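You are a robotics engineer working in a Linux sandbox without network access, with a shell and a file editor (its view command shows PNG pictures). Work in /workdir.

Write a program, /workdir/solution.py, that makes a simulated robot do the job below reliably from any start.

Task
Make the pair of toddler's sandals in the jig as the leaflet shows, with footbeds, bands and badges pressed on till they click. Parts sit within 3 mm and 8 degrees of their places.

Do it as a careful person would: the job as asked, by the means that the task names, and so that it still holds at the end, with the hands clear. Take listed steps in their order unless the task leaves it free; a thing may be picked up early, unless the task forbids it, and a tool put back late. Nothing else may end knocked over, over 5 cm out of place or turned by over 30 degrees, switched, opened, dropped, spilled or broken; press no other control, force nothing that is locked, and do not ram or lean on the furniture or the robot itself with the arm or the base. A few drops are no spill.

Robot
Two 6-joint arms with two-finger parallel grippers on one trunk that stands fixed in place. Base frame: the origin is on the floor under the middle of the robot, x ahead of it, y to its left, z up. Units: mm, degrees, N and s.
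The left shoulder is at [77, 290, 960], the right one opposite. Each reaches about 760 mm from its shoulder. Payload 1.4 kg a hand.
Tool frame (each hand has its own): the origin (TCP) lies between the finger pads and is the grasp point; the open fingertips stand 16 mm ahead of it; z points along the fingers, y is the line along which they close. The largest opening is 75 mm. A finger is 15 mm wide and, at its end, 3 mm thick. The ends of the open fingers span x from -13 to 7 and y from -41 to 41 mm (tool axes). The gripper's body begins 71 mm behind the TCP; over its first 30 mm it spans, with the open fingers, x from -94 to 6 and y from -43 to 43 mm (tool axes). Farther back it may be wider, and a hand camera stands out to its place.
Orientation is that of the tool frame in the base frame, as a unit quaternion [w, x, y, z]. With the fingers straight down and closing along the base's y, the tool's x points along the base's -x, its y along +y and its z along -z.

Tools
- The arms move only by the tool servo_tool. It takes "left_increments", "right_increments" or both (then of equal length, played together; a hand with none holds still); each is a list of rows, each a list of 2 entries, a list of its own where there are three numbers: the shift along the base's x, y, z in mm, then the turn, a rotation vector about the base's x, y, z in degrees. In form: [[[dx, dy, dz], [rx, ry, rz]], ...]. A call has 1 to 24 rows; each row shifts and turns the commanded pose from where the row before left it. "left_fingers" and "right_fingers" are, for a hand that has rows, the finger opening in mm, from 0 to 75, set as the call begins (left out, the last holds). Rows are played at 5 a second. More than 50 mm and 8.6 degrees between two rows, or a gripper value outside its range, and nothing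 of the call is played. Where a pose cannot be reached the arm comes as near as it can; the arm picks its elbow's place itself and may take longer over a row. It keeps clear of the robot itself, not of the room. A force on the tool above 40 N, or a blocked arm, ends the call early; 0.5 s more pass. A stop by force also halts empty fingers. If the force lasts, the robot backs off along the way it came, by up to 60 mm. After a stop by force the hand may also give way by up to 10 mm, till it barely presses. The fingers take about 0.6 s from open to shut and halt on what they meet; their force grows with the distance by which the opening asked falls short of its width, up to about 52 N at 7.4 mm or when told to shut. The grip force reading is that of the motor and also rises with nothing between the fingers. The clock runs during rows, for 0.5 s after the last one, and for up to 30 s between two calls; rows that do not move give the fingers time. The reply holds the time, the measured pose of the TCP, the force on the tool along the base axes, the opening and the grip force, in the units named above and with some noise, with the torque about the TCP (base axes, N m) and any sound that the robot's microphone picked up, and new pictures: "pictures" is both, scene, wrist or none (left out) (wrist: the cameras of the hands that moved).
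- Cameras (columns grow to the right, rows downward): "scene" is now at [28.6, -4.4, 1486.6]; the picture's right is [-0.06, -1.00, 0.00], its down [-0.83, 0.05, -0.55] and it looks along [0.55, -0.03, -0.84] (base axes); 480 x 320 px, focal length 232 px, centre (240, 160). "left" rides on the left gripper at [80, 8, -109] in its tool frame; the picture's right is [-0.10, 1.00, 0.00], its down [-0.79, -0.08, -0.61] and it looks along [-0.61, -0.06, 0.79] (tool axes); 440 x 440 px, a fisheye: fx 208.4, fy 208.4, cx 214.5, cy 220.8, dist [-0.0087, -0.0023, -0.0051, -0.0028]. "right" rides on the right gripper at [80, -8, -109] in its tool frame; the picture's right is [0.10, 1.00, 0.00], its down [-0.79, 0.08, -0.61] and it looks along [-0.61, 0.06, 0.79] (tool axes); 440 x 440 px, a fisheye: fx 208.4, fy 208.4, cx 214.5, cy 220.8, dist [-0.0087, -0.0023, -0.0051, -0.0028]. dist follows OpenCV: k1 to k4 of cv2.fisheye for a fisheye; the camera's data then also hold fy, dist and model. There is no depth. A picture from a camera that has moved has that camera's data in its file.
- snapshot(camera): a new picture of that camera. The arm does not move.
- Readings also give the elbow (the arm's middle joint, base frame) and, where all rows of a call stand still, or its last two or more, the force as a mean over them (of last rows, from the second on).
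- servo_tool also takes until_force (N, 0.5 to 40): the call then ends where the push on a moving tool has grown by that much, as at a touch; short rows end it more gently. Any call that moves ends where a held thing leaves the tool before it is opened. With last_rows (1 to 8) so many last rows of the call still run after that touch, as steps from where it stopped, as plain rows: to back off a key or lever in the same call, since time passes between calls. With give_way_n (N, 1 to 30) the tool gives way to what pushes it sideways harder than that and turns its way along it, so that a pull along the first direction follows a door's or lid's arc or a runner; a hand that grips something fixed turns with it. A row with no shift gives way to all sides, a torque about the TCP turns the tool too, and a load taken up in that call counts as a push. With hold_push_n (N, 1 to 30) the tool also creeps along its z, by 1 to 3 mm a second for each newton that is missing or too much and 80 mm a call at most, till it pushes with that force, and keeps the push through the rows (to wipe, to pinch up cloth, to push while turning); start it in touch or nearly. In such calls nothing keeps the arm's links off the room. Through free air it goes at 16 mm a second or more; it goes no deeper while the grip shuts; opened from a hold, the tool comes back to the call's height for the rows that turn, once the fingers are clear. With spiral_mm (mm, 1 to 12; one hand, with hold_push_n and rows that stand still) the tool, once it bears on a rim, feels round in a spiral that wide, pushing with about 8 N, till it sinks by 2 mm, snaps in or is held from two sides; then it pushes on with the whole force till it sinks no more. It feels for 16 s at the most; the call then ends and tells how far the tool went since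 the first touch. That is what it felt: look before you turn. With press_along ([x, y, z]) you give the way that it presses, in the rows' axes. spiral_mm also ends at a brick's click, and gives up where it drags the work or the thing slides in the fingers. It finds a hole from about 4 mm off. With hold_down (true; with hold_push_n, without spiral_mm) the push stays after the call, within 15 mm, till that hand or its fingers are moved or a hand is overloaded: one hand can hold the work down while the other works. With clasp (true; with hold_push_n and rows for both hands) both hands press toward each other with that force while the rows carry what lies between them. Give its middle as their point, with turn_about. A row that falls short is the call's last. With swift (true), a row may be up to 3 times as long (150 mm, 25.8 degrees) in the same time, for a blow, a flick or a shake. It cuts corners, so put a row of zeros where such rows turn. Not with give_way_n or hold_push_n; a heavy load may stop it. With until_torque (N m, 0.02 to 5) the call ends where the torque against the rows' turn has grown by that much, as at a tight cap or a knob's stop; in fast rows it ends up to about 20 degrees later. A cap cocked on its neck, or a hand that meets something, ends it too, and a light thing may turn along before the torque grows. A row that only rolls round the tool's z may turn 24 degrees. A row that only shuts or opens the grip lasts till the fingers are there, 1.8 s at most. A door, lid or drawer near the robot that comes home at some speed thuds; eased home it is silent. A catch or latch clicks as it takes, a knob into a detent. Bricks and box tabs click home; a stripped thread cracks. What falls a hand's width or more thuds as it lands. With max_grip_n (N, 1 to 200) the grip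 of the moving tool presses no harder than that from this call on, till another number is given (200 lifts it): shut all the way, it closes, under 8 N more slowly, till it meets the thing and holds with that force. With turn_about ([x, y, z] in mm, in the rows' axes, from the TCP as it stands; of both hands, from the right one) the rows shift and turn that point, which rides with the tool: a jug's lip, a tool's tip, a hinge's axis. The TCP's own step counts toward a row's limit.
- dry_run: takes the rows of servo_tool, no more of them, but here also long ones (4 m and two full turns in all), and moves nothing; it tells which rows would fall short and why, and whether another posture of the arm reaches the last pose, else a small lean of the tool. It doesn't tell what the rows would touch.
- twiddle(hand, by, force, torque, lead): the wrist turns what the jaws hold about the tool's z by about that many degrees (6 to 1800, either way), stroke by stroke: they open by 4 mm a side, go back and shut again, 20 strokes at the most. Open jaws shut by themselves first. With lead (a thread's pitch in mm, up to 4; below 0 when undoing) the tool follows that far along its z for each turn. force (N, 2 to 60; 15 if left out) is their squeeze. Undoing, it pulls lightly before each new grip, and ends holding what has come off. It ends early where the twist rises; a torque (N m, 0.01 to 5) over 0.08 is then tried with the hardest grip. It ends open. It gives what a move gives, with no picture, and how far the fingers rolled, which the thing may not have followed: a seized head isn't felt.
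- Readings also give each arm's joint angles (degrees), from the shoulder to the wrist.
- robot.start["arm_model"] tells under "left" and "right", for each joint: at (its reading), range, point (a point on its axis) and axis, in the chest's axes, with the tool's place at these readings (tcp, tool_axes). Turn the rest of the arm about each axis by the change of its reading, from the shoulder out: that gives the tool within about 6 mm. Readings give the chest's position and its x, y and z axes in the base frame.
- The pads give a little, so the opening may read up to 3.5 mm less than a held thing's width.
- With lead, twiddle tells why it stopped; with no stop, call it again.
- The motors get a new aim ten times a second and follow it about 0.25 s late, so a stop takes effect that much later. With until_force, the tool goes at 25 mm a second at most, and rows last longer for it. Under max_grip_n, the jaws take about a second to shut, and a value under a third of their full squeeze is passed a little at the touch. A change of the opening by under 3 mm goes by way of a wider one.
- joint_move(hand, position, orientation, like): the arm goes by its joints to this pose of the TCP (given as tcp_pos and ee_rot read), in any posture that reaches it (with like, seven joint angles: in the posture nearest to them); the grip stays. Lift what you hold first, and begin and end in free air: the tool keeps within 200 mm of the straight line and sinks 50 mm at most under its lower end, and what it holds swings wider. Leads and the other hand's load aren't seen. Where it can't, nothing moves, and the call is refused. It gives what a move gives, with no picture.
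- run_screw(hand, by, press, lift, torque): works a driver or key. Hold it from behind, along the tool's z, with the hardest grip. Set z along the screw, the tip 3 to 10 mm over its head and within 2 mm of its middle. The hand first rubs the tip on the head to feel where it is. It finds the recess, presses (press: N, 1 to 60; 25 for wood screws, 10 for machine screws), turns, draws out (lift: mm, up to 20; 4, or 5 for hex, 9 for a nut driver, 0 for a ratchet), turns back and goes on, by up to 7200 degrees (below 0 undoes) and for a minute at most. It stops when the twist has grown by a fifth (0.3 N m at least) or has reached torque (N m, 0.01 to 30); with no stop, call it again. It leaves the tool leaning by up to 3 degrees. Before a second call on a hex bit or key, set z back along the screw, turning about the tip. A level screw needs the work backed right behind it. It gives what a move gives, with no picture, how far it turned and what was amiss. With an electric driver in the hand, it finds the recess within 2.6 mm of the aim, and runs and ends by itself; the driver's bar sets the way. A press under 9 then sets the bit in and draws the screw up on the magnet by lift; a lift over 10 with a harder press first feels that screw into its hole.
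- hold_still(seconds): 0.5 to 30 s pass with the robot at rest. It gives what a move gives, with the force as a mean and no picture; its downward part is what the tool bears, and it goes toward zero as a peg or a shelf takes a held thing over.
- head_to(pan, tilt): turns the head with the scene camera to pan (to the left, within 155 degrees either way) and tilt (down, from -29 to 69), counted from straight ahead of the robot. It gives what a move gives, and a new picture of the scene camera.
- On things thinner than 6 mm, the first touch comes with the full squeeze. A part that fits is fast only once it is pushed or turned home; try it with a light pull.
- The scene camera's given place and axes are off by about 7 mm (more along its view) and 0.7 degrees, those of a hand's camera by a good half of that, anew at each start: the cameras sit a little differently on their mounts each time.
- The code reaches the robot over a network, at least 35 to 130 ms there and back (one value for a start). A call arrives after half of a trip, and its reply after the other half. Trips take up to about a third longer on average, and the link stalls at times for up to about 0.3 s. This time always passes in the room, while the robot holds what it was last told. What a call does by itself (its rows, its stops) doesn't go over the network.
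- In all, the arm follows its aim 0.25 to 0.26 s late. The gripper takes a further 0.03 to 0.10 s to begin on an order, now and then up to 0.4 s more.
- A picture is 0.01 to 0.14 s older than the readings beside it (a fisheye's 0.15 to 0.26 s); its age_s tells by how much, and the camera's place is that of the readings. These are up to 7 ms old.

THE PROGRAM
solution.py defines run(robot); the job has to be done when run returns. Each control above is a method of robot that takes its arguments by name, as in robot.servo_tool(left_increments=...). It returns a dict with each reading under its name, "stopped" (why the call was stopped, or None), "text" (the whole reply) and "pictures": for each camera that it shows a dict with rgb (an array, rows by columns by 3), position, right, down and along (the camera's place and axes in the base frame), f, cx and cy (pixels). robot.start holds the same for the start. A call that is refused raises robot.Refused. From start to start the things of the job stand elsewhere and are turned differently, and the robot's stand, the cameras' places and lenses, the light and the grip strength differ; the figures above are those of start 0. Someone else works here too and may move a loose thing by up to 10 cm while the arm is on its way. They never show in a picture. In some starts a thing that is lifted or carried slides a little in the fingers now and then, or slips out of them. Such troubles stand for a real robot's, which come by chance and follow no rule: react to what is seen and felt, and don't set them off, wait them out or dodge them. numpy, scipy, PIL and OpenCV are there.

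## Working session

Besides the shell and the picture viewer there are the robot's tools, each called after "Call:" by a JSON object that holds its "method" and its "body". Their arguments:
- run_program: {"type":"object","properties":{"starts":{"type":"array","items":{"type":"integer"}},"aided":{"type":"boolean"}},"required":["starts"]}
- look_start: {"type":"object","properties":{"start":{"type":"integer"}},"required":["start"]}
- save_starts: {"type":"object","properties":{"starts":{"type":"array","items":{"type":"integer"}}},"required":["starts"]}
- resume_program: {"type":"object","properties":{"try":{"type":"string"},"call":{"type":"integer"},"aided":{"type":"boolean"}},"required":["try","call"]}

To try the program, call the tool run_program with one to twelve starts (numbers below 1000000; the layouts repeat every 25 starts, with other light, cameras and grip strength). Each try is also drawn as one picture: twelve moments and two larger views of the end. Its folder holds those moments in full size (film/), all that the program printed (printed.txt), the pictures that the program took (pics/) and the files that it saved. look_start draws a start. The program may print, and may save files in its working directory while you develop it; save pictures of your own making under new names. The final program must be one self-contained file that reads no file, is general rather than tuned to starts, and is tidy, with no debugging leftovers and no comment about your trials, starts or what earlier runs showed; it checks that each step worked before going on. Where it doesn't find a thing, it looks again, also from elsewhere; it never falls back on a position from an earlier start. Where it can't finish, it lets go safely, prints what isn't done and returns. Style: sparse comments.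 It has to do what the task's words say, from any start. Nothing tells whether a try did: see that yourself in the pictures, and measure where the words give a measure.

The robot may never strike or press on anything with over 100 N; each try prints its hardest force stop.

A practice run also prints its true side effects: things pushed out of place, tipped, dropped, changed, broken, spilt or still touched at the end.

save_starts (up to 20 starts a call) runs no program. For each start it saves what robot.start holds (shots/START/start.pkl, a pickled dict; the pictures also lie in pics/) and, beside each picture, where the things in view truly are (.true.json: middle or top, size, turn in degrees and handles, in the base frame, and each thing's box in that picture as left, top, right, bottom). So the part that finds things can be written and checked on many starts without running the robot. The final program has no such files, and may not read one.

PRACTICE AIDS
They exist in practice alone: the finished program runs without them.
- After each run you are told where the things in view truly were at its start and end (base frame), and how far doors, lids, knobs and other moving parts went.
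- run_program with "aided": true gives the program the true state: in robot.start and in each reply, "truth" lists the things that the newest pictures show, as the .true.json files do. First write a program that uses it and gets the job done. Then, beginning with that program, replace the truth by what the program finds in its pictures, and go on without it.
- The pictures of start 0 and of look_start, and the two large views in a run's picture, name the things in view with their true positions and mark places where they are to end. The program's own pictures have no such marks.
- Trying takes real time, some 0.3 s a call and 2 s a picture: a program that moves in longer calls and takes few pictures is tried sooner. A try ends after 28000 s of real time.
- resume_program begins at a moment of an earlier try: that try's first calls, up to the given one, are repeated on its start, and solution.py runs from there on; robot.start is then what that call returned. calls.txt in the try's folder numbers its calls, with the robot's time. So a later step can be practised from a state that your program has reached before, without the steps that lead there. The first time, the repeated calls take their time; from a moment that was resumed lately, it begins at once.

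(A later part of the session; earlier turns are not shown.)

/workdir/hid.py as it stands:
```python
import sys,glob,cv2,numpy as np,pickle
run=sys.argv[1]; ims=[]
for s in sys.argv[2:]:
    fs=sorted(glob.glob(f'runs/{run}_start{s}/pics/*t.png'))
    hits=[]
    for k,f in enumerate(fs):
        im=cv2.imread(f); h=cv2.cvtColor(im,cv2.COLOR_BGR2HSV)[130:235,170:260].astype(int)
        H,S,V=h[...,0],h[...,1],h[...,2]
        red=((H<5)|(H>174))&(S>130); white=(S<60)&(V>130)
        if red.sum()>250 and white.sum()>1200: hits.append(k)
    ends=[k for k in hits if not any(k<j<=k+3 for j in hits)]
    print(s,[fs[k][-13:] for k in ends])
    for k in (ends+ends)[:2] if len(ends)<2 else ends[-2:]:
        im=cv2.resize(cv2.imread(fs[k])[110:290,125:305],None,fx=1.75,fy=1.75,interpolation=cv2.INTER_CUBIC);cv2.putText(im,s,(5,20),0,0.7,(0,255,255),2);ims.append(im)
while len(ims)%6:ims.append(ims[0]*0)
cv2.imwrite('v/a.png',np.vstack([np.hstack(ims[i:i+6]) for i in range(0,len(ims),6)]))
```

View /workdir/v/b.png

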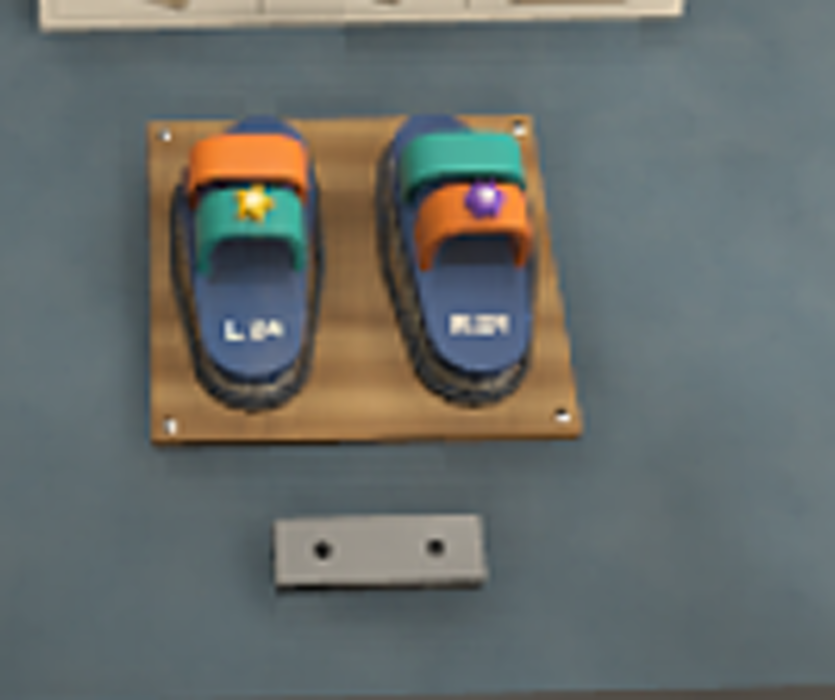

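Call:
{"method": "run_program", "body": {"starts": [410,411,412,413,414,415,416,417,418,419,420,422]}}

```text
start 410: the program ran to its end; ended at 883 s after 477 calls; force stops 0; side effects: none; picture: runs/048_start410/film.png
truly, at the start (base frame, mm): left sandal sole middle [444.0, 189.0, 752.0], turned 128.0 degrees; squeaker middle [238.0, 163.0, 748.0], turned 78.0 degrees; light module middle [479.0, 413.0, 748.0], turned 55.0 degrees; right sandal sole middle [449.0, -226.0, 752.0], turned -105.0 degrees; heel cushion middle [294.0, -436.0, 748.0], turned -88.0 degrees; squeaker middle [255.0, -358.0, 748.0], turned 22.0 degrees; light module middle [310.0, -125.0, 748.0], turned 138.0 degrees; left sandal footbed middle [323.0, 404.0, 747.0], turned -83.0 degrees; orange low sandal band middle [311.0, 234.0, 763.0], turned -104.0 degrees; teal high sandal band middle [537.0, 358.0, 769.0], turned -113.0 degrees; yellow star badge middle [265.0, -31.0, 759.0], turned -90.0 degrees; right sandal footbed middle [672.0, -364.0, 747.0], turned -11.0 degrees; teal low sandal band middle [291.0, -260.0, 763.0], turned 135.0 degrees; orange high sandal band middle [372.0, -385.0, 769.0], turned -131.0 degrees; purple flower badge middle [265.0, 30.0, 759.0], turned -90.0 degrees; leaflet middle [694.0, -13.0, 873.0], turned -92.0 degrees
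truly, at the end (base frame, mm): left sandal sole middle [441.0, 61.0, 764.0], turned -90.0 degrees; right sandal sole middle [441.0, -61.0, 764.0], turned -90.0 degrees; left sandal footbed middle [441.0, 61.0, 777.0], turned -90.0 degrees; orange low sandal band middle [476.0, 62.0, 796.0], turned -90.0 degrees; teal high sandal band middle [432.0, 61.0, 802.0], turned -89.0 degrees; yellow star badge middle [432.0, 60.0, 832.0], turned -87.0 degrees; right sandal footbed middle [441.0, -61.0, 777.0], turned -90.0 degrees; teal low sandal band middle [476.0, -61.0, 796.0], turned 90.0 degrees; orange high sandal band middle [432.0, -61.0, 802.0], turned -90.0 degrees; purple flower badge middle [432.0, -61.0, 832.0], turned -87.0 degrees; sealer handle middle [280.0, -550.0, 751.0], turned -90.0 degrees; timer module middle [277.0, -650.0, 757.0], turned -90.0 degrees; clamp strip middle [440.0, -527.0, 753.0], turned 0.0 degrees; clamp strip middle [440.0, -575.0, 753.0], turned 0.0 degrees; glass cloth cover middle [440.0, -645.0, 749.0], turned 0.0 degrees
the left sole slipped out
Both sandals are made.

start 411: the program ran to its end; ended at 1013 s after 571 calls; force stops 0; side effects: none; picture: runs/048_start411/film.png
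truly, at the start (base frame, mm): left sandal sole middle [577.0, 197.0, 752.0], turned 88.0 degrees; heel cushion middle [348.0, 77.0, 748.0], turned 175.0 degrees; squeaker middle [489.0, 403.0, 748.0], turned -141.0 degrees; light module middle [560.0, 447.0, 748.0], turned -83.0 degrees; right sandal sole middle [432.0, -189.0, 752.0], turned 103.0 degrees; heel cushion middle [417.0, -465.0, 748.0], turned -42.0 degrees; squeaker middle [553.0, -392.0, 748.0], turned -96.0 degrees; light module middle [731.0, -330.0, 748.0], turned 90.0 degrees; left sandal footbed middle [516.0, 315.0, 747.0], turned -88.0 degrees; orange low sandal band middle [349.0, 383.0, 763.0], turned -159.0 degrees; teal high sandal band middle [419.0, 201.0, 769.0], turned -67.0 degrees; yellow star badge middle [365.0, -31.0, 759.0], turned -90.0 degrees; right sandal footbed middle [533.0, -304.0, 747.0], turned -91.0 degrees; teal low sandal band middle [326.0, -329.0, 763.0], turned 81.0 degrees; orange high sandal band middle [717.0, -391.0, 769.0], turned -156.0 degrees; purple flower badge middle [365.0, 30.0, 759.0], turned -90.0 degrees
truly, at the end (base frame, mm): left sandal sole middle [541.0, 61.0, 764.0], turned -90.0 degrees; right sandal sole middle [541.0, -62.0, 764.0], turned -90.0 degrees; left sandal footbed middle [541.0, 61.0, 777.0], turned -90.0 degrees; orange low sandal band middle [575.0, 62.0, 796.0], turned 90.0 degrees; teal high sandal band middle [531.0, 61.0, 802.0], turned -90.0 degrees; yellow star badge middle [531.0, 60.0, 832.0], turned -89.0 degrees; right sandal footbed middle [541.0, -62.0, 777.0], turned -90.0 degrees; teal low sandal band middle [575.0, -62.0, 796.0], turned 90.0 degrees; orange high sandal band middle [531.0, -62.0, 802.0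], turned -90.0 degrees; purple flower badge middle [531.0, -62.0, 832.0], turned -91.0 degrees; sealer handle middle [380.0, -550.0, 751.0], turned -90.0 degrees; timer module middle [377.0, -650.0, 757.0], turned -90.0 degrees; clamp strip middle [540.0, -527.0, 753.0], turned 0.0 degrees; clamp strip middle [540.0, -575.0, 753.0], turned 0.0 degrees; glass cloth cover middle [540.0, -645.0, 749.0], turned 0.0 degrees
the left sole has been moved
the fingers met something beside the right light module
Both sandals are made.

start 412: the program ran to its end; ended at 754 s after 414 calls; force stops 0; side effects: none; picture: runs/048_start412/film.png
truly, at the start (base frame, mm): left sandal sole middle [515.0, 138.0, 752.0], turned -92.0 degrees; heel cushion middle [646.0, 335.0, 748.0], turned 46.0 degrees; squeaker middle [317.0, 369.0, 748.0], turned 131.0 degrees; right sandal sole middle [468.0, -253.0, 752.0], turned 86.0 degrees; heel cushion middle [588.0, -478.0, 748.0], turned 38.0 degrees; squeaker middle [562.0, -433.0, 748.0], turned -156.0 degrees; light module middle [606.0, -283.0, 748.0], turned 29.0 degrees; left sandal footbed middle [464.0, 284.0, 747.0], turned -95.0 degrees; orange low sandal band middle [300.0, 248.0, 763.0], turned -128.0 degrees; teal high sandal band middle [536.0, 384.0, 769.0], turned 108.0 degrees; yellow star badge middle [315.0, -81.0, 759.0], turned -90.0 degrees; right sandal footbed middle [511.0, -353.0, 747.0], turned -90.0 degrees; teal low sandal band middle [314.0, -200.0, 763.0], turned 48.0 degrees; orange high sandal band middle [307.0, -357.0, 769.0], turned -35.0 degrees; purple flower badge middle [315.0, -20.0, 759.0], turned -90.0 degrees
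truly, at the end (base frame, mm): left sandal sole middle [492.0, 12.0, 764.0], turned -90.0 degrees; right sandal sole middle [492.0, -113.0, 764.0], turned -90.0 degrees; left sandal footbed middle [492.0, 12.0, 777.0], turned -90.0 degrees; orange low sandal band middle [526.0, 12.0, 796.0], turned -90.0 degrees; teal high sandal band middle [482.0, 12.0, 802.0], turned 91.0 degrees; yellow star badge middle [482.0, 11.0, 832.0], turned -89.0 degrees; right sandal footbed middle [492.0, -113.0, 777.0], turned -90.0 degrees; teal low sandal band middle [527.0, -112.0, 796.0], turned 90.0 degrees; orange high sandal band middle [483.0, -113.0, 802.0], turned -90.0 degrees; purple flower badge middle [483.0, -113.0, 832.0], turned -90.0 degrees; sealer handle middle [330.0, -600.0, 751.0], turned -90.0 degrees; timer module middle [327.0, -700.0, 757.0], turned -90.0 degrees; clamp strip middle [490.0, -577.0, 753.0], turned 0.0 degrees; clamp strip middle [490.0, -625.0, 753.0], turned 0.0 degrees; glass cloth cover middle [490.0, -695.0, 749.0], turned 0.0 degrees
Both sandals are made.

start 413: the program ran to its end; ended at 808 s after 450 calls; force stops 0; side effects: none; picture: runs/048_start413/film.png
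truly, at the start (base frame, mm): left sandal sole middle [571.0, 123.0, 752.0], turned 84.0 degrees; heel cushion middle [407.0, 327.0, 748.0], turned 106.0 degrees; squeaker middle [425.0, 405.0, 748.0], turned -37.0 degrees; light module middle [302.0, 322.0, 748.0], turned -80.0 degrees; right sandal sole middle [560.0, -212.0, 752.0], turned -85.0 degrees; heel cushion middle [418.0, -411.0, 748.0], turned -23.0 degrees; squeaker middle [478.0, -406.0, 748.0], turned 33.0 degrees; light module middle [366.0, -414.0, 748.0], turned 32.0 degrees; left sandal footbed middle [574.0, 266.0, 747.0], turned -73.0 degrees; orange low sandal band middle [523.0, 375.0, 763.0], turned 164.0 degrees; teal high sandal band middle [275.0, 390.0, 769.0], turned -96.0 degrees; yellow star badge middle [315.0, -81.0, 759.0], turned -90.0 degrees; right sandal footbed middle [540.0, -325.0, 747.0], turned -84.0 degrees; teal low sandal band middle [301.0, -223.0, 763.0], turned -4.0 degrees; orange high sandal band middle [381.0, -334.0, 769.0], turned 66.0 degrees; purple flower badge middle [315.0, -20.0, 759.0], turned -90.0 degrees
truly, at the end (base frame, mm): left sandal sole middle [492.0, 11.0, 764.0], turned -90.0 degrees; right sandal sole middle [492.0, -111.0, 764.0], turned -90.0 degrees; left sandal footbed middle [492.0, 11.0, 777.0], turned -90.0 degrees; orange low sandal band middle [526.0, 11.0, 796.0], turned 90.0 degrees; teal high sandal band middle [482.0, 11.0, 802.0], turned 90.0 degrees; yellow star badge middle [482.0, 10.0, 832.0], turned -91.0 degrees; right sandal footbed middle [492.0, -111.0, 777.0], turned -90.0 degrees; teal low sandal band middle [527.0, -111.0, 796.0], turned -90.0 degrees; orange high sandal band middle [483.0, -111.0, 802.0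], turned 90.0 degrees; purple flower badge middle [483.0, -111.0, 832.0], turned -91.0 degrees; sealer handle middle [330.0, -600.0, 751.0], turned -90.0 degrees; timer module middle [327.0, -700.0, 757.0], turned -90.0 degrees; clamp strip middle [490.0, -577.0, 753.0], turned 0.0 degrees; clamp strip middle [490.0, -625.0, 753.0], turned 0.0 degrees; glass cloth cover middle [490.0, -695.0, 749.0], turned 0.0 degrees
Both sandals are made.

start 414: the program ran to its end; ended at 826 s after 435 calls; force stops 0; side effects: none; picture: runs/048_start414/film.png
truly, at the start (base frame, mm): left sandal sole middle [505.0, 72.0, 752.0], turned 109.0 degrees; heel cushion middle [453.0, 385.0, 748.0], turned 173.0 degrees; squeaker middle [600.0, 164.0, 748.0], turned 16.0 degrees; light module middle [264.0, 7.0, 748.0], turned -155.0 degrees; right sandal sole middle [493.0, -298.0, 752.0], turned 95.0 degrees; heel cushion middle [344.0, -415.0, 748.0], turned 113.0 degrees; squeaker middle [237.0, -294.0, 748.0], turned 115.0 degrees; light module middle [357.0, -300.0, 748.0], turned -86.0 degrees; left sandal footbed middle [432.0, 235.0, 747.0], turned -73.0 degrees; orange low sandal band middle [297.0, 163.0, 763.0], turned -71.0 degrees; teal high sandal band middle [272.0, 269.0, 769.0], turned -108.0 degrees; yellow star badge middle [265.0, -131.0, 759.0], turned -90.0 degrees; right sandal footbed middle [523.0, -412.0, 747.0], turned -89.0 degrees; teal low sandal band middle [259.0, -446.0, 763.0], turned 47.0 degrees; orange high sandal band middle [487.0, -524.0, 769.0], turned 74.0 degrees; purple flower badge middle [265.0, -70.0, 759.0], turned -90.0 degrees
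truly, at the end (base frame, mm): left sandal sole middle [442.0, -39.0, 764.0], turned -90.0 degrees; right sandal sole middle [442.0, -162.0, 764.0], turned -90.0 degrees; left sandal footbed middle [442.0, -39.0, 777.0], turned -89.0 degrees; orange low sandal band middle [476.0, -38.0, 796.0], turned -89.0 degrees; teal high sandal band middle [432.0, -39.0, 802.0], turned 90.0 degrees; yellow star badge middle [432.0, -40.0, 832.0], turned -89.0 degrees; right sandal footbed middle [442.0, -162.0, 777.0], turned -89.0 degrees; teal low sandal band middle [477.0, -162.0, 796.0], turned 90.0 degrees; orange high sandal band middle [433.0, -163.0, 802.0], turned 91.0 degrees; purple flower badge middle [433.0, -163.0, 832.0], turned -88.0 degrees; sealer handle middle [280.0, -650.0, 751.0], turned -90.0 degrees; timer module middle [277.0, -750.0, 757.0], turned -90.0 degrees; clamp strip middle [440.0, -627.0, 753.0], turned 0.0 degrees; clamp strip middle [440.0, -675.0, 753.0], turned 0.0 degrees; glass cloth cover middle [440.0, -745.0, 749.0], turned 0.0 degrees
Both sandals are made.

start 415: the program ran to its end; ended at 723 s after 411 calls; force stops 0; side effects: none; picture: runs/048_start415/film.png
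truly, at the start (base frame, mm): left sandal sole middle [362.0, 263.0, 752.0], turned -175.0 degrees; heel cushion middle [516.0, 386.0, 748.0], turned 33.0 degrees; light module middle [536.0, 183.0, 748.0], turned -16.0 degrees; right sandal sole middle [444.0, -251.0, 752.0], turned -86.0 degrees; heel cushion middle [408.0, -473.0, 748.0], turned -129.0 degrees; squeaker middle [323.0, -178.0, 748.0], turned -162.0 degrees; light module middle [588.0, -244.0, 748.0], turned -117.0 degrees; left sandal footbed middle [523.0, 265.0, 747.0], turned -91.0 degrees; orange low sandal band middle [458.0, 100.0, 763.0], turned -37.0 degrees; teal high sandal band middle [273.0, 137.0, 769.0], turned -70.0 degrees; yellow star badge middle [315.0, -81.0, 759.0], turned -90.0 degrees; right sandal footbed middle [511.0, -353.0, 747.0], turned -90.0 degrees; teal low sandal band middle [302.0, -351.0, 763.0], turned 76.0 degrees; orange high sandal band middle [584.0, -455.0, 769.0], turned 18.0 degrees; purple flower badge middle [315.0, -20.0, 759.0], turned -90.0 degrees
truly, at the end (base frame, mm): left sandal sole middle [492.0, 12.0, 764.0], turned -90.0 degrees; right sandal sole middle [491.0, -112.0, 764.0], turned -90.0 degrees; left sandal footbed middle [492.0, 12.0, 777.0], turned -90.0 degrees; orange low sandal band middle [527.0, 12.0, 796.0], turned -90.0 degrees; teal high sandal band middle [483.0, 12.0, 802.0], turned -90.0 degrees; yellow star badge middle [483.0, 11.0, 832.0], turned -91.0 degrees; right sandal footbed middle [491.0, -112.0, 777.0], turned -90.0 degrees; teal low sandal band middle [526.0, -112.0, 796.0], turned 90.0 degrees; orange high sandal band middle [482.0, -112.0, 802.0], turned 90.0 degrees; purple flower badge middle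 [482.0, -112.0, 832.0], turned -90.0 degrees; sealer handle middle [330.0, -600.0, 751.0], turned -90.0 degrees; timer module middle [327.0, -700.0, 757.0], turned -90.0 degrees; clamp strip middle [490.0, -577.0, 753.0], turned 0.0 degrees; clamp strip middle [490.0, -625.0, 753.0], turned 0.0 degrees; glass cloth cover middle [490.0, -695.0, 749.0], turned 0.0 degrees
the right sole has been moved
Both sandals are made.

start 416: the program ran to its end; ended at 903 s after 467 calls; force stops 0; side effects: none; picture: runs/048_start416/film.png
truly, at the start (base frame, mm): left sandal sole middle [231.0, 72.0, 752.0], turned 179.0 degrees; heel cushion middle [257.0, 284.0, 748.0], turned -3.0 degrees; squeaker middle [305.0, 33.0, 748.0], turned -76.0 degrees; light module middle [637.0, 185.0, 748.0], turned 121.0 degrees; right sandal sole middle [458.0, -286.0, 752.0], turned -88.0 degrees; heel cushion middle [554.0, -534.0, 748.0], turned -64.0 degrees; squeaker middle [329.0, -426.0, 748.0], turned -21.0 degrees; light module middle [312.0, -259.0, 748.0], turned 4.0 degrees; left sandal footbed middle [502.0, 197.0, 747.0], turned -98.0 degrees; orange low sandal band middle [524.0, 83.0, 763.0], turned 41.0 degrees; teal high sandal band middle [291.0, 218.0, 769.0], turned 8.0 degrees; yellow star badge middle [265.0, -131.0, 759.0], turned -90.0 degrees; right sandal footbed middle [493.0, -443.0, 747.0], turned -87.0 degrees; teal low sandal band middle [357.0, -534.0, 763.0], turned -79.0 degrees; orange high sandal band middle [254.0, -234.0, 769.0], turned 66.0 degrees; purple flower badge middle [265.0, -70.0, 759.0], turned -90.0 degrees
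truly, at the end (base frame, mm): left sandal sole middle [441.0, -38.0, 764.0], turned -90.0 degrees; right sandal sole middle [441.0, -162.0, 764.0], turned -90.0 degrees; left sandal footbed middle [441.0, -38.0, 777.0], turned -89.0 degrees; orange low sandal band middle [476.0, -38.0, 796.0], turned 90.0 degrees; teal high sandal band middle [432.0, -38.0, 802.0], turned 91.0 degrees; yellow star badge middle [432.0, -39.0, 832.0], turned -87.0 degrees; right sandal footbed middle [441.0, -162.0, 777.0], turned -90.0 degrees; teal low sandal band middle [475.0, -162.0, 796.0], turned -90.0 degrees; orange high sandal band middle [431.0, -162.0, 802.0], turned 91.0 degrees; purple flower badge middle [431.0, -162.0, 832.0], turned -88.0 degrees; sealer handle middle [280.0, -650.0, 751.0], turned -90.0 degrees; timer module middle [277.0, -750.0, 757.0], turned -90.0 degrees; clamp strip middle [440.0, -627.0, 753.0], turned 0.0 degrees; clamp strip middle [440.0, -675.0, 753.0], turned 0.0 degrees; glass cloth cover middle [440.0, -745.0, 749.0], turned 0.0 degrees
the left arm did not get to its goal: out of reach
the left sole is not where it was
the left squeaker has been moved
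Both sandals are made.

start 417: the program ran to its end; ended at 807 s after 422 calls; force stops 0; side effects: none; picture: runs/048_start417/film.png
truly, at the start (base frame, mm): left sandal sole middle [459.0, 198.0, 752.0], turned 94.0 degrees; heel cushion middle [311.0, 355.0, 748.0], turned -1.0 degrees; squeaker middle [308.0, 450.0, 748.0], turned 80.0 degrees; light module middle [583.0, 452.0, 748.0], turned 88.0 degrees; right sandal sole middle [465.0, -201.0, 752.0], turned 83.0 degrees; heel cushion middle [469.0, -444.0, 748.0], turned 145.0 degrees; squeaker middle [307.0, -364.0, 748.0], turned 129.0 degrees; light module middle [602.0, -328.0, 748.0], turned 70.0 degrees; left sandal footbed middle [512.0, 324.0, 747.0], turned -105.0 degrees; orange low sandal band middle [288.0, 130.0, 763.0], turned -118.0 degrees; teal high sandal band middle [247.0, 263.0, 769.0], turned -84.0 degrees; yellow star badge middle [265.0, -31.0, 759.0], turned -90.0 degrees; right sandal footbed middle [450.0, -311.0, 747.0], turned -92.0 degrees; teal low sandal band middle [366.0, -457.0, 763.0], turned -96.0 degrees; orange high sandal band middle [657.0, -417.0, 769.0], turned 55.0 degrees; purple flower badge middle [265.0, 30.0, 759.0], turned -90.0 degrees
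truly, at the end (base frame, mm): left sandal sole middle [441.0, 62.0, 764.0], turned -89.0 degrees; right sandal sole middle [441.0, -61.0, 764.0], turned -90.0 degrees; left sandal footbed middle [441.0, 62.0, 777.0], turned -89.0 degrees; orange low sandal band middle [476.0, 63.0, 796.0], turned -89.0 degrees; teal high sandal band middle [432.0, 62.0, 802.0], turned -89.0 degrees; yellow star badge middle [432.0, 61.0, 832.0], turned -89.0 degrees; right sandal footbed middle [441.0, -61.0, 777.0], turned -90.0 degrees; teal low sandal band middle [476.0, -61.0, 796.0], turned -90.0 degrees; orange high sandal band middle [432.0, -61.0, 802.0], turned 90.0 degrees; purple flower badge middle [432.0, -61.0, 832.0], turned -89.0 degrees; sealer handle middle [280.0, -550.0, 751.0], turned -90.0 degrees; timer module middle [277.0, -650.0, 757.0], turned -90.0 degrees; clamp strip middle [440.0, -527.0, 753.0], turned 0.0 degrees; clamp strip middle [440.0, -575.0, 753.0], turned 0.0 degrees; glass cloth cover middle [440.0, -645.0, 749.0], turned 0.0 degrees
the left squeaker has been moved
Both sandals are made.

start 418: the program ran to its end; ended at 972 s after 514 calls; force stops 0; side effects: none; picture: runs/048_start418/film.png
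truly, at the start (base frame, mm): left sandal sole middle [467.0, 67.0, 752.0], turned 100.0 degrees; heel cushion middle [658.0, 145.0, 748.0], turned -65.0 degrees; squeaker middle [332.0, 111.0, 748.0], turned 70.0 degrees; light module middle [633.0, 342.0, 748.0], turned -71.0 degrees; right sandal sole middle [481.0, -310.0, 752.0], turned 92.0 degrees; heel cushion middle [466.0, -430.0, 748.0], turned 0.0 degrees; squeaker middle [350.0, -447.0, 748.0], turned 83.0 degrees; light module middle [318.0, -366.0, 748.0], turned 29.0 degrees; left sandal footbed middle [470.0, 249.0, 747.0], turned -75.0 degrees; orange low sandal band middle [347.0, 381.0, 763.0], turned -177.0 degrees; teal high sandal band middle [295.0, 260.0, 769.0], turned 99.0 degrees; yellow star badge middle [265.0, -131.0, 759.0], turned -90.0 degrees; right sandal footbed middle [646.0, -444.0, 747.0], turned 76.0 degrees; teal low sandal band middle [289.0, -230.0, 763.0], turned 58.0 degrees; orange high sandal band middle [237.0, -350.0, 769.0], turned -12.0 degrees; purple flower badge middle [265.0, -70.0, 759.0], turned -90.0 degrees
truly, at the end (base frame, mm): left sandal sole middle [442.0, -38.0, 764.0], turned -90.0 degrees; right sandal sole middle [441.0, -162.0, 764.0], turned -90.0 degrees; left sandal footbed middle [442.0, -38.0, 777.0], turned -90.0 degrees; orange low sandal band middle [476.0, -38.0, 796.0], turned 90.0 degrees; teal high sandal band middle [432.0, -38.0, 802.0], turned 90.0 degrees; right sandal footbed middle [441.0, -162.0, 777.0], turned -90.0 degrees; teal low sandal band middle [476.0, -162.0, 796.0], turned 90.0 degrees; orange high sandal band middle [432.0, -162.0, 802.0], turned 90.0 degrees; purple flower badge middle [432.0, -162.0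, 832.0], turned -88.0 degrees; sealer handle middle [280.0, -650.0, 751.0], turned -90.0 degrees; clamp strip middle [440.0, -627.0, 753.0], turned 0.0 degrees; timer module middle [277.0, -750.0, 757.0], turned -90.0 degrees; clamp strip middle [440.0, -675.0, 753.0], turned 0.0 degrees; glass cloth cover middle [440.0, -745.0, 749.0], turned 0.0 degrees
the left sole is not where it was
the fingers met something beside the right high band
the fingers met something beside the right high band
the fingers met something beside the right high band
the fingers met something beside the right high band
Both sandals are made.

start 419: the program ran to its end; ended at 716 s after 390 calls; force stops 0; side effects: none; picture: runs/048_start419/film.png
truly, at the start (base frame, mm): left sandal sole middle [501.0, 125.0, 752.0], turned -90.0 degrees; heel cushion middle [491.0, 412.0, 748.0], turned 148.0 degrees; squeaker middle [322.0, 210.0, 748.0], turned -87.0 degrees; light module middle [296.0, 41.0, 748.0], turned 31.0 degrees; right sandal sole middle [529.0, -240.0, 752.0], turned -94.0 degrees; heel cushion middle [374.0, -373.0, 748.0], turned 102.0 degrees; squeaker middle [400.0, -417.0, 748.0], turned -70.0 degrees; light module middle [353.0, -316.0, 748.0], turned -25.0 degrees; left sandal footbed middle [547.0, 282.0, 747.0], turned -90.0 degrees; orange low sandal band middle [632.0, 184.0, 763.0], turned -100.0 degrees; teal high sandal band middle [308.0, 122.0, 769.0], turned -83.0 degrees; yellow star badge middle [315.0, -81.0, 759.0], turned -90.0 degrees; right sandal footbed middle [557.0, -360.0, 747.0], turned -89.0 degrees; teal low sandal band middle [340.0, -215.0, 763.0], turned 5.0 degrees; orange high sandal band middle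 [325.0, -432.0, 769.0], turned 32.0 degrees; purple flower badge middle [315.0, -20.0, 759.0], turned -90.0 degrees
truly, at the end (base frame, mm): left sandal sole middle [492.0, 11.0, 764.0], turned -90.0 degrees; right sandal sole middle [492.0, -112.0, 764.0], turned -90.0 degrees; left sandal footbed middle [492.0, 11.0, 777.0], turned -90.0 degrees; orange low sandal band middle [526.0, 11.0, 796.0], turned -90.0 degrees; teal high sandal band middle [482.0, 11.0, 802.0], turned -91.0 degrees; yellow star badge middle [482.0, 10.0, 832.0], turned -91.0 degrees; right sandal footbed middle [492.0, -112.0, 777.0], turned -90.0 degrees; teal low sandal band middle [526.0, -111.0, 796.0], turned -90.0 degrees; orange high sandal band middle [482.0, -112.0, 802.0], turned 91.0 degrees; purple flower badge middle [482.0, -112.0, 832.0], turned -89.0 degrees; sealer handle middle [330.0, -600.0, 751.0], turned -90.0 degrees; timer module middle [327.0, -700.0, 757.0], turned -90.0 degrees; clamp strip middle [490.0, -577.0, 753.0], turned 0.0 degrees; clamp strip middle [490.0, -625.0, 753.0], turned 0.0 degrees; glass cloth cover middle [490.0, -695.0, 749.0], turned 0.0 degrees
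Both sandals are made.

start 420: the program ran to its end; ended at 862 s after 472 calls; force stops 0; side effects: none; picture: runs/048_start420/film.png
truly, at the start (base frame, mm): left sandal sole middle [582.0, 485.0, 752.0], turned -74.0 degrees; heel cushion middle [513.0, 282.0, 748.0], turned -18.0 degrees; squeaker middle [374.0, 458.0, 748.0], turned 155.0 degrees; light module middle [302.0, 266.0, 748.0], turned -102.0 degrees; right sandal sole middle [555.0, -151.0, 752.0], turned -72.0 degrees; heel cushion middle [330.0, -194.0, 748.0], turned 117.0 degrees; squeaker middle [284.0, -329.0, 748.0], turned -23.0 degrees; light module middle [418.0, -276.0, 748.0], turned 126.0 degrees; left sandal footbed middle [502.0, 361.0, 747.0], turned -90.0 degrees; orange low sandal band middle [294.0, 350.0, 763.0], turned 24.0 degrees; teal high sandal band middle [386.0, 203.0, 769.0], turned -115.0 degrees; yellow star badge middle [315.0, 19.0, 759.0], turned -90.0 degrees; right sandal footbed middle [601.0, -322.0, 747.0], turned 108.0 degrees; teal low sandal band middle [428.0, -382.0, 763.0], turned -100.0 degrees; orange high sandal band middle [281.0, 167.0, 769.0], turned -61.0 degrees; purple flower badge middle [315.0, 80.0, 759.0], turned -90.0 degrees
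truly, at the end (base frame, mm): left sandal sole middle [492.0, 112.0, 764.0], turned -89.0 degrees; right sandal sole middle [492.0, -12.0, 764.0], turned -89.0 degrees; left sandal footbed middle [492.0, 112.0, 777.0], turned -89.0 degrees; orange low sandal band middle [526.0, 112.0, 796.0], turned 91.0 degrees; teal high sandal band middle [482.0, 112.0, 802.0], turned -89.0 degrees; yellow star badge middle [482.0, 111.0, 832.0], turned -85.0 degrees; right sandal footbed middle [492.0, -12.0, 777.0], turned -89.0 degrees; teal low sandal band middle [527.0, -12.0, 796.0], turned -90.0 degrees; orange high sandal band middle [483.0, -13.0, 802.0], turned -90.0 degrees; purple flower badge middle [483.0, -13.0, 832.0], turned -89.0 degrees; sealer handle middle [330.0, -500.0, 751.0], turned -90.0 degrees; timer module middle [327.0, -600.0, 757.0], turned -90.0 degrees; clamp strip middle [490.0, -525.0, 753.0], turned 0.0 degrees; clamp strip middle [490.0, -477.0, 753.0], turned 0.0 degrees; glass cloth cover middle [490.0, -595.0, 749.0], turned 0.0 degrees; spare sealer arm middle [300.0, -861.0, 776.0], turned -90.0 degrees
the left arm did not get to its goal: stopped in row 9 (left hand): the held thing left the tool; the commanded pose is now the measured one
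the left footbed slipped out
the right footbed slipped out
Both sandals are made.

start 422: the program ran to its end; ended at 829 s after 465 calls; force stops 0; side effects: none; picture: runs/048_start422/film.png
truly, at the start (base frame, mm): left sandal sole middle [577.0, 198.0, 752.0], turned -95.0 degrees; heel cushion middle [350.0, 295.0, 748.0], turned 94.0 degrees; squeaker middle [406.0, 232.0, 748.0], turned -168.0 degrees; light module middle [342.0, 468.0, 748.0], turned -89.0 degrees; right sandal sole middle [602.0, -206.0, 752.0], turned 53.0 degrees; heel cushion middle [428.0, -393.0, 748.0], turned 52.0 degrees; squeaker middle [386.0, -197.0, 748.0], turned -121.0 degrees; light module middle [345.0, -443.0, 748.0], turned 156.0 degrees; left sandal footbed middle [520.0, 353.0, 747.0], turned -89.0 degrees; orange low sandal band middle [352.0, 157.0, 763.0], turned 69.0 degrees; teal high sandal band middle [525.0, 478.0, 769.0], turned -24.0 degrees; yellow star badge middle [365.0, -31.0, 759.0], turned -90.0 degrees; right sandal footbed middle [693.0, -358.0, 747.0], turned -81.0 degrees; teal low sandal band middle [399.0, -288.0, 763.0], turned -5.0 degrees; orange high sandal band middle [575.0, -463.0, 769.0], turned 15.0 degrees; purple flower badge middle [365.0, 30.0, 759.0], turned -90.0 degrees
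truly, at the end (base frame, mm): left sandal sole middle [542.0, 61.0, 764.0], turned -90.0 degrees; right sandal sole middle [542.0, -62.0, 764.0], turned -90.0 degrees; left sandal footbed middle [542.0, 61.0, 777.0], turned -90.0 degrees; orange low sandal band middle [577.0, 61.0, 796.0], turned 90.0 degrees; teal high sandal band middle [533.0, 61.0, 802.0], turned -90.0 degrees; yellow star badge middle [533.0, 60.0, 832.0], turned -90.0 degrees; right sandal footbed middle [542.0, -62.0, 777.0], turned -90.0 degrees; teal low sandal band middle [577.0, -62.0, 796.0], turned -91.0 degrees; orange high sandal band middle [533.0, -62.0, 802.0], turned 89.0 degrees; purple flower badge middle [533.0, -62.0, 832.0], turned -90.0 degrees; sealer handle middle [380.0, -550.0, 751.0], turned -90.0 degrees; timer module middle [377.0, -650.0, 757.0], turned -90.0 degrees; clamp strip middle [540.0, -527.0, 753.0], turned 0.0 degrees; clamp strip middle [540.0, -575.0, 753.0], turned 0.0 degrees; glass cloth cover middle [540.0, -645.0, 749.0], turned 0.0 degrees
the left high band needs another grasp
Both sandals are made.
```

```bash
cd /workdir; python3 -c "
import cv2,glob
f=sorted(glob.glob('runs/048_start418/film/*'))
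im=cv2.imread(f[11])
h,w=im.shape[:2]
cv2.imwrite('v/b.png',cv2.resize(im[int(h*.33):int(h*.68),int(w*.44):int(w*.7)],None,fx=4,fy=4,interpolation=cv2.INTER_CUBIC))"; python3 hid.py 048 410 411 412 413 414 415 416 417 418 419 420 422 >/dev/null; ls runs/048_start418; grep -n "fingers met" -B40 -A12 solution.py | sed -n 1,140p; tail -n 150 runs/048_start418/calls.txt | cut -c1-170 | head -100
```

```text
calls.txt
film
film.png
pics
printed.txt
solution.py
1730-IN_HAND = (0.6, 0.25, 0.6, 0.5, 0.6, 0.5)
1731-SLIDE = (2.5, 0.3, 2.5, 0.5, 4, 0.5)
1732-SEATED = (0.5, 0.5, 0.4, 0.2, 0.2, 0.5)
1733-PECKS = (0, 0, -1.6, 1.6, -3.2, 3.2)
1734-ATTEMPTS = 24
1735-
1736-
1737-class Worker(Planner):
1738-    """Picks the pieces, sets them in their places and presses them home."""
1739-
1740-    def clicks(self):
1741-        return sum(arm.clicks for arm in self.arms)
1742-
1743-    def approach(self, arm, piece, G, height, width):
1744-        """Bring the hand over a loose piece and look that it is still there."""
1745-        T = piece.pose() @ G
1746-        self.use(arm)
1747-        self.go(arm, lifted(T, height), width=width)
1748-        view = arm.snapshot()
1749-        self.check_place(arm, view, piece)
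1750-        self.notice(arm, view)
1751-        if self.cost(arm, piece.pose() @ G, width, self.around(piece), 1) == np.inf:
1752-            raise Trouble(f'the {piece.name} needs another grasp')
1753-
1754-    def check_place(self, arm, view, piece):
1755-        before = piece.pose()
1756-        self.confirm(arm, view, piece)
1757-        # Of the poses that look alike, keep the one that the grasp was chosen for.
1758-        piece.base = piece.base @ min(piece.shape.twins(), key=lambda twin: size(gap(before, piece.pose() @ twin)[3:]))
1759-        moved = gap(before, piece.pose())
1760-        if size(moved[:3]) > 20 or size(moved[3:]) > 20:
1761-            raise Trouble(f'the {piece.name} has been moved')
1762-
1763-    def pick(self, piece, arm, grasp):
1764-        twin = self.cheapest(arm, piece, piece.pose(), grasp.T, grasp.opening, self.around(piece))[1]
1765-        G = twin @ grasp.T
1766-        above = put(piece.pose(), piece.shape.corners)[:, 2].max() - put(piece.pose() @ G, TIP_CORNERS)[:, 2].min()
1767-
1768-        def sink(height):
1769-            if arm.move(lifted(piece.pose() @ G, height), until_force=14):
1770:                raise Trouble(f'the fingers met something beside the {piece.name}')
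1771-
1772-        self.approach(arm, piece, G, above + HOVER, grasp.opening)
1773-        sink(above + 5)
1774-        if piece.shape.small and piece.ground and grasp.lean < 47:
1775-            # A picture tells little about how far off a small thing is, so the fingertips feel for the bench.
1776-            if arm.feel_down(arm.tips() - piece.ground + 24):
1777-                level = min((piece.ground, TABLE), key=lambda z: abs(arm.tips() - z))
1778-                if abs(arm.tips() - level) > 7:
1779:                    raise Trouble(f'the fingers met something beside the {piece.name}')
1780-                self.belief.measure(lambda x: arm.tips(x) - level, 0.35)
1781-                if level < piece.ground:
1782-                    arm.shift((0, 0, piece.ground - level + 2), pace=5)
1783-            self.check_place(arm, arm.snapshot(), piece)
1784-        else:
1785-            self.check_place(arm, arm.snapshot(), piece)
1786-            arm.settle(lifted(piece.pose() @ G, above + 4), 1.2)
1787-            sink(0)
1788-        for tries_left in (3, 2, 1, 0):
1789-            arm.settle(piece.pose() @ G, 0.9)
1790-            arm.play([STILL], width=0)
1791-            # The arm may creep on while the fingers close.
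365 694.6 s snapshot
366 696.6 s servo_tool
367 696.7 s snapshot
368 698.1 s servo_tool
369 699.3 s servo_tool
370 700.5 s servo_tool
371 702.0 s servo_tool
372 705.4 s servo_tool
373 706.2 s servo_tool
374 707.6 s servo_tool
375 707.7 s snapshot
376 712.8 s servo_tool
377 718.3 s servo_tool
378 718.4 s snapshot
379 720.3 s servo_tool
380 720.4 s snapshot
381 722.9 s servo_tool
382 724.1 s servo_tool
383 725.3 s servo_tool
384 726.8 s servo_tool
385 728.0 s servo_tool
386 732.6 s servo_tool
387 732.7 s snapshot
388 734.6 s servo_tool
389 734.8 s snapshot
390 736.2 s servo_tool
391 737.4 s servo_tool
392 738.6 s servo_tool
393 739.8 s servo_tool
394 743.5 s servo_tool
395 744.5 s servo_tool
396 745.9 s servo_tool
397 746.0 s snapshot
398 751.7 s servo_tool
399 755.1 s servo_tool
400 755.2 s snapshot
401 757.1 s servo_tool
402 757.2 s snapshot
403 758.5 s servo_tool
404 761.1 s servo_tool
405 762.3 s servo_tool
406 763.8 s servo_tool
407 765.0 s servo_tool
408 770.5 s servo_tool
409 772.3 s servo_tool
410 772.5 s snapshot
411 774.5 s servo_tool
412 774.6 s snapshot
413 776.1 s servo_tool
414 777.3 s servo_tool
415 780.7 s servo_tool
416 782.1 s servo_tool
417 783.7 s servo_tool
418 783.8 s snapshot
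419 789.1 s servo_tool
420 793.7 s servo_tool
421 794.0 s snapshot
422 796.0 s servo_tool
423 796.1 s snapshot
424 797.4 s servo_tool
425 798.6 s servo_tool
426 800.2 s servo_tool
427 801.6 s servo_tool
428 804.9 s servo_tool
429 805.0 s snapshot
430 806.9 s servo_tool
431 807.0 s snapshot
432 808.2 s servo_tool
433 810.2 s servo_tool
434 811.6 s servo_tool
435 814.8 s servo_tool
436 814.9 s snapshot
437 818.1 s servo_tool
438 818.3 s snapshot
439 823.0 s servo_tool
440 823.1 s snapshot
441 826.3 s servo_tool
442 826.4 s snapshot
443 858.6 s servo_tool
444 858.7 s snapshot
445 862.9 s servo_tool
446 863.0 s snapshot
447 864.8 s servo_tool
448 864.9 s snapshot
449 866.1 s servo_tool
450 867.5 s servo_tool
451 870.9 s servo_tool
452 871.0 s snapshot
453 872.9 s servo_tool
454 873.0 s snapshot
455 874.7 s servo_tool
456 876.1 s servo_tool
457 879.7 s servo_tool
458 879.8 s snapshot
459 881.6 s servo_tool
460 881.7 s snapshot
461 884.4 s servo_tool
462 885.9 s servo_tool
463 887.1 s servo_tool
464 892.5 s servo_tool
```

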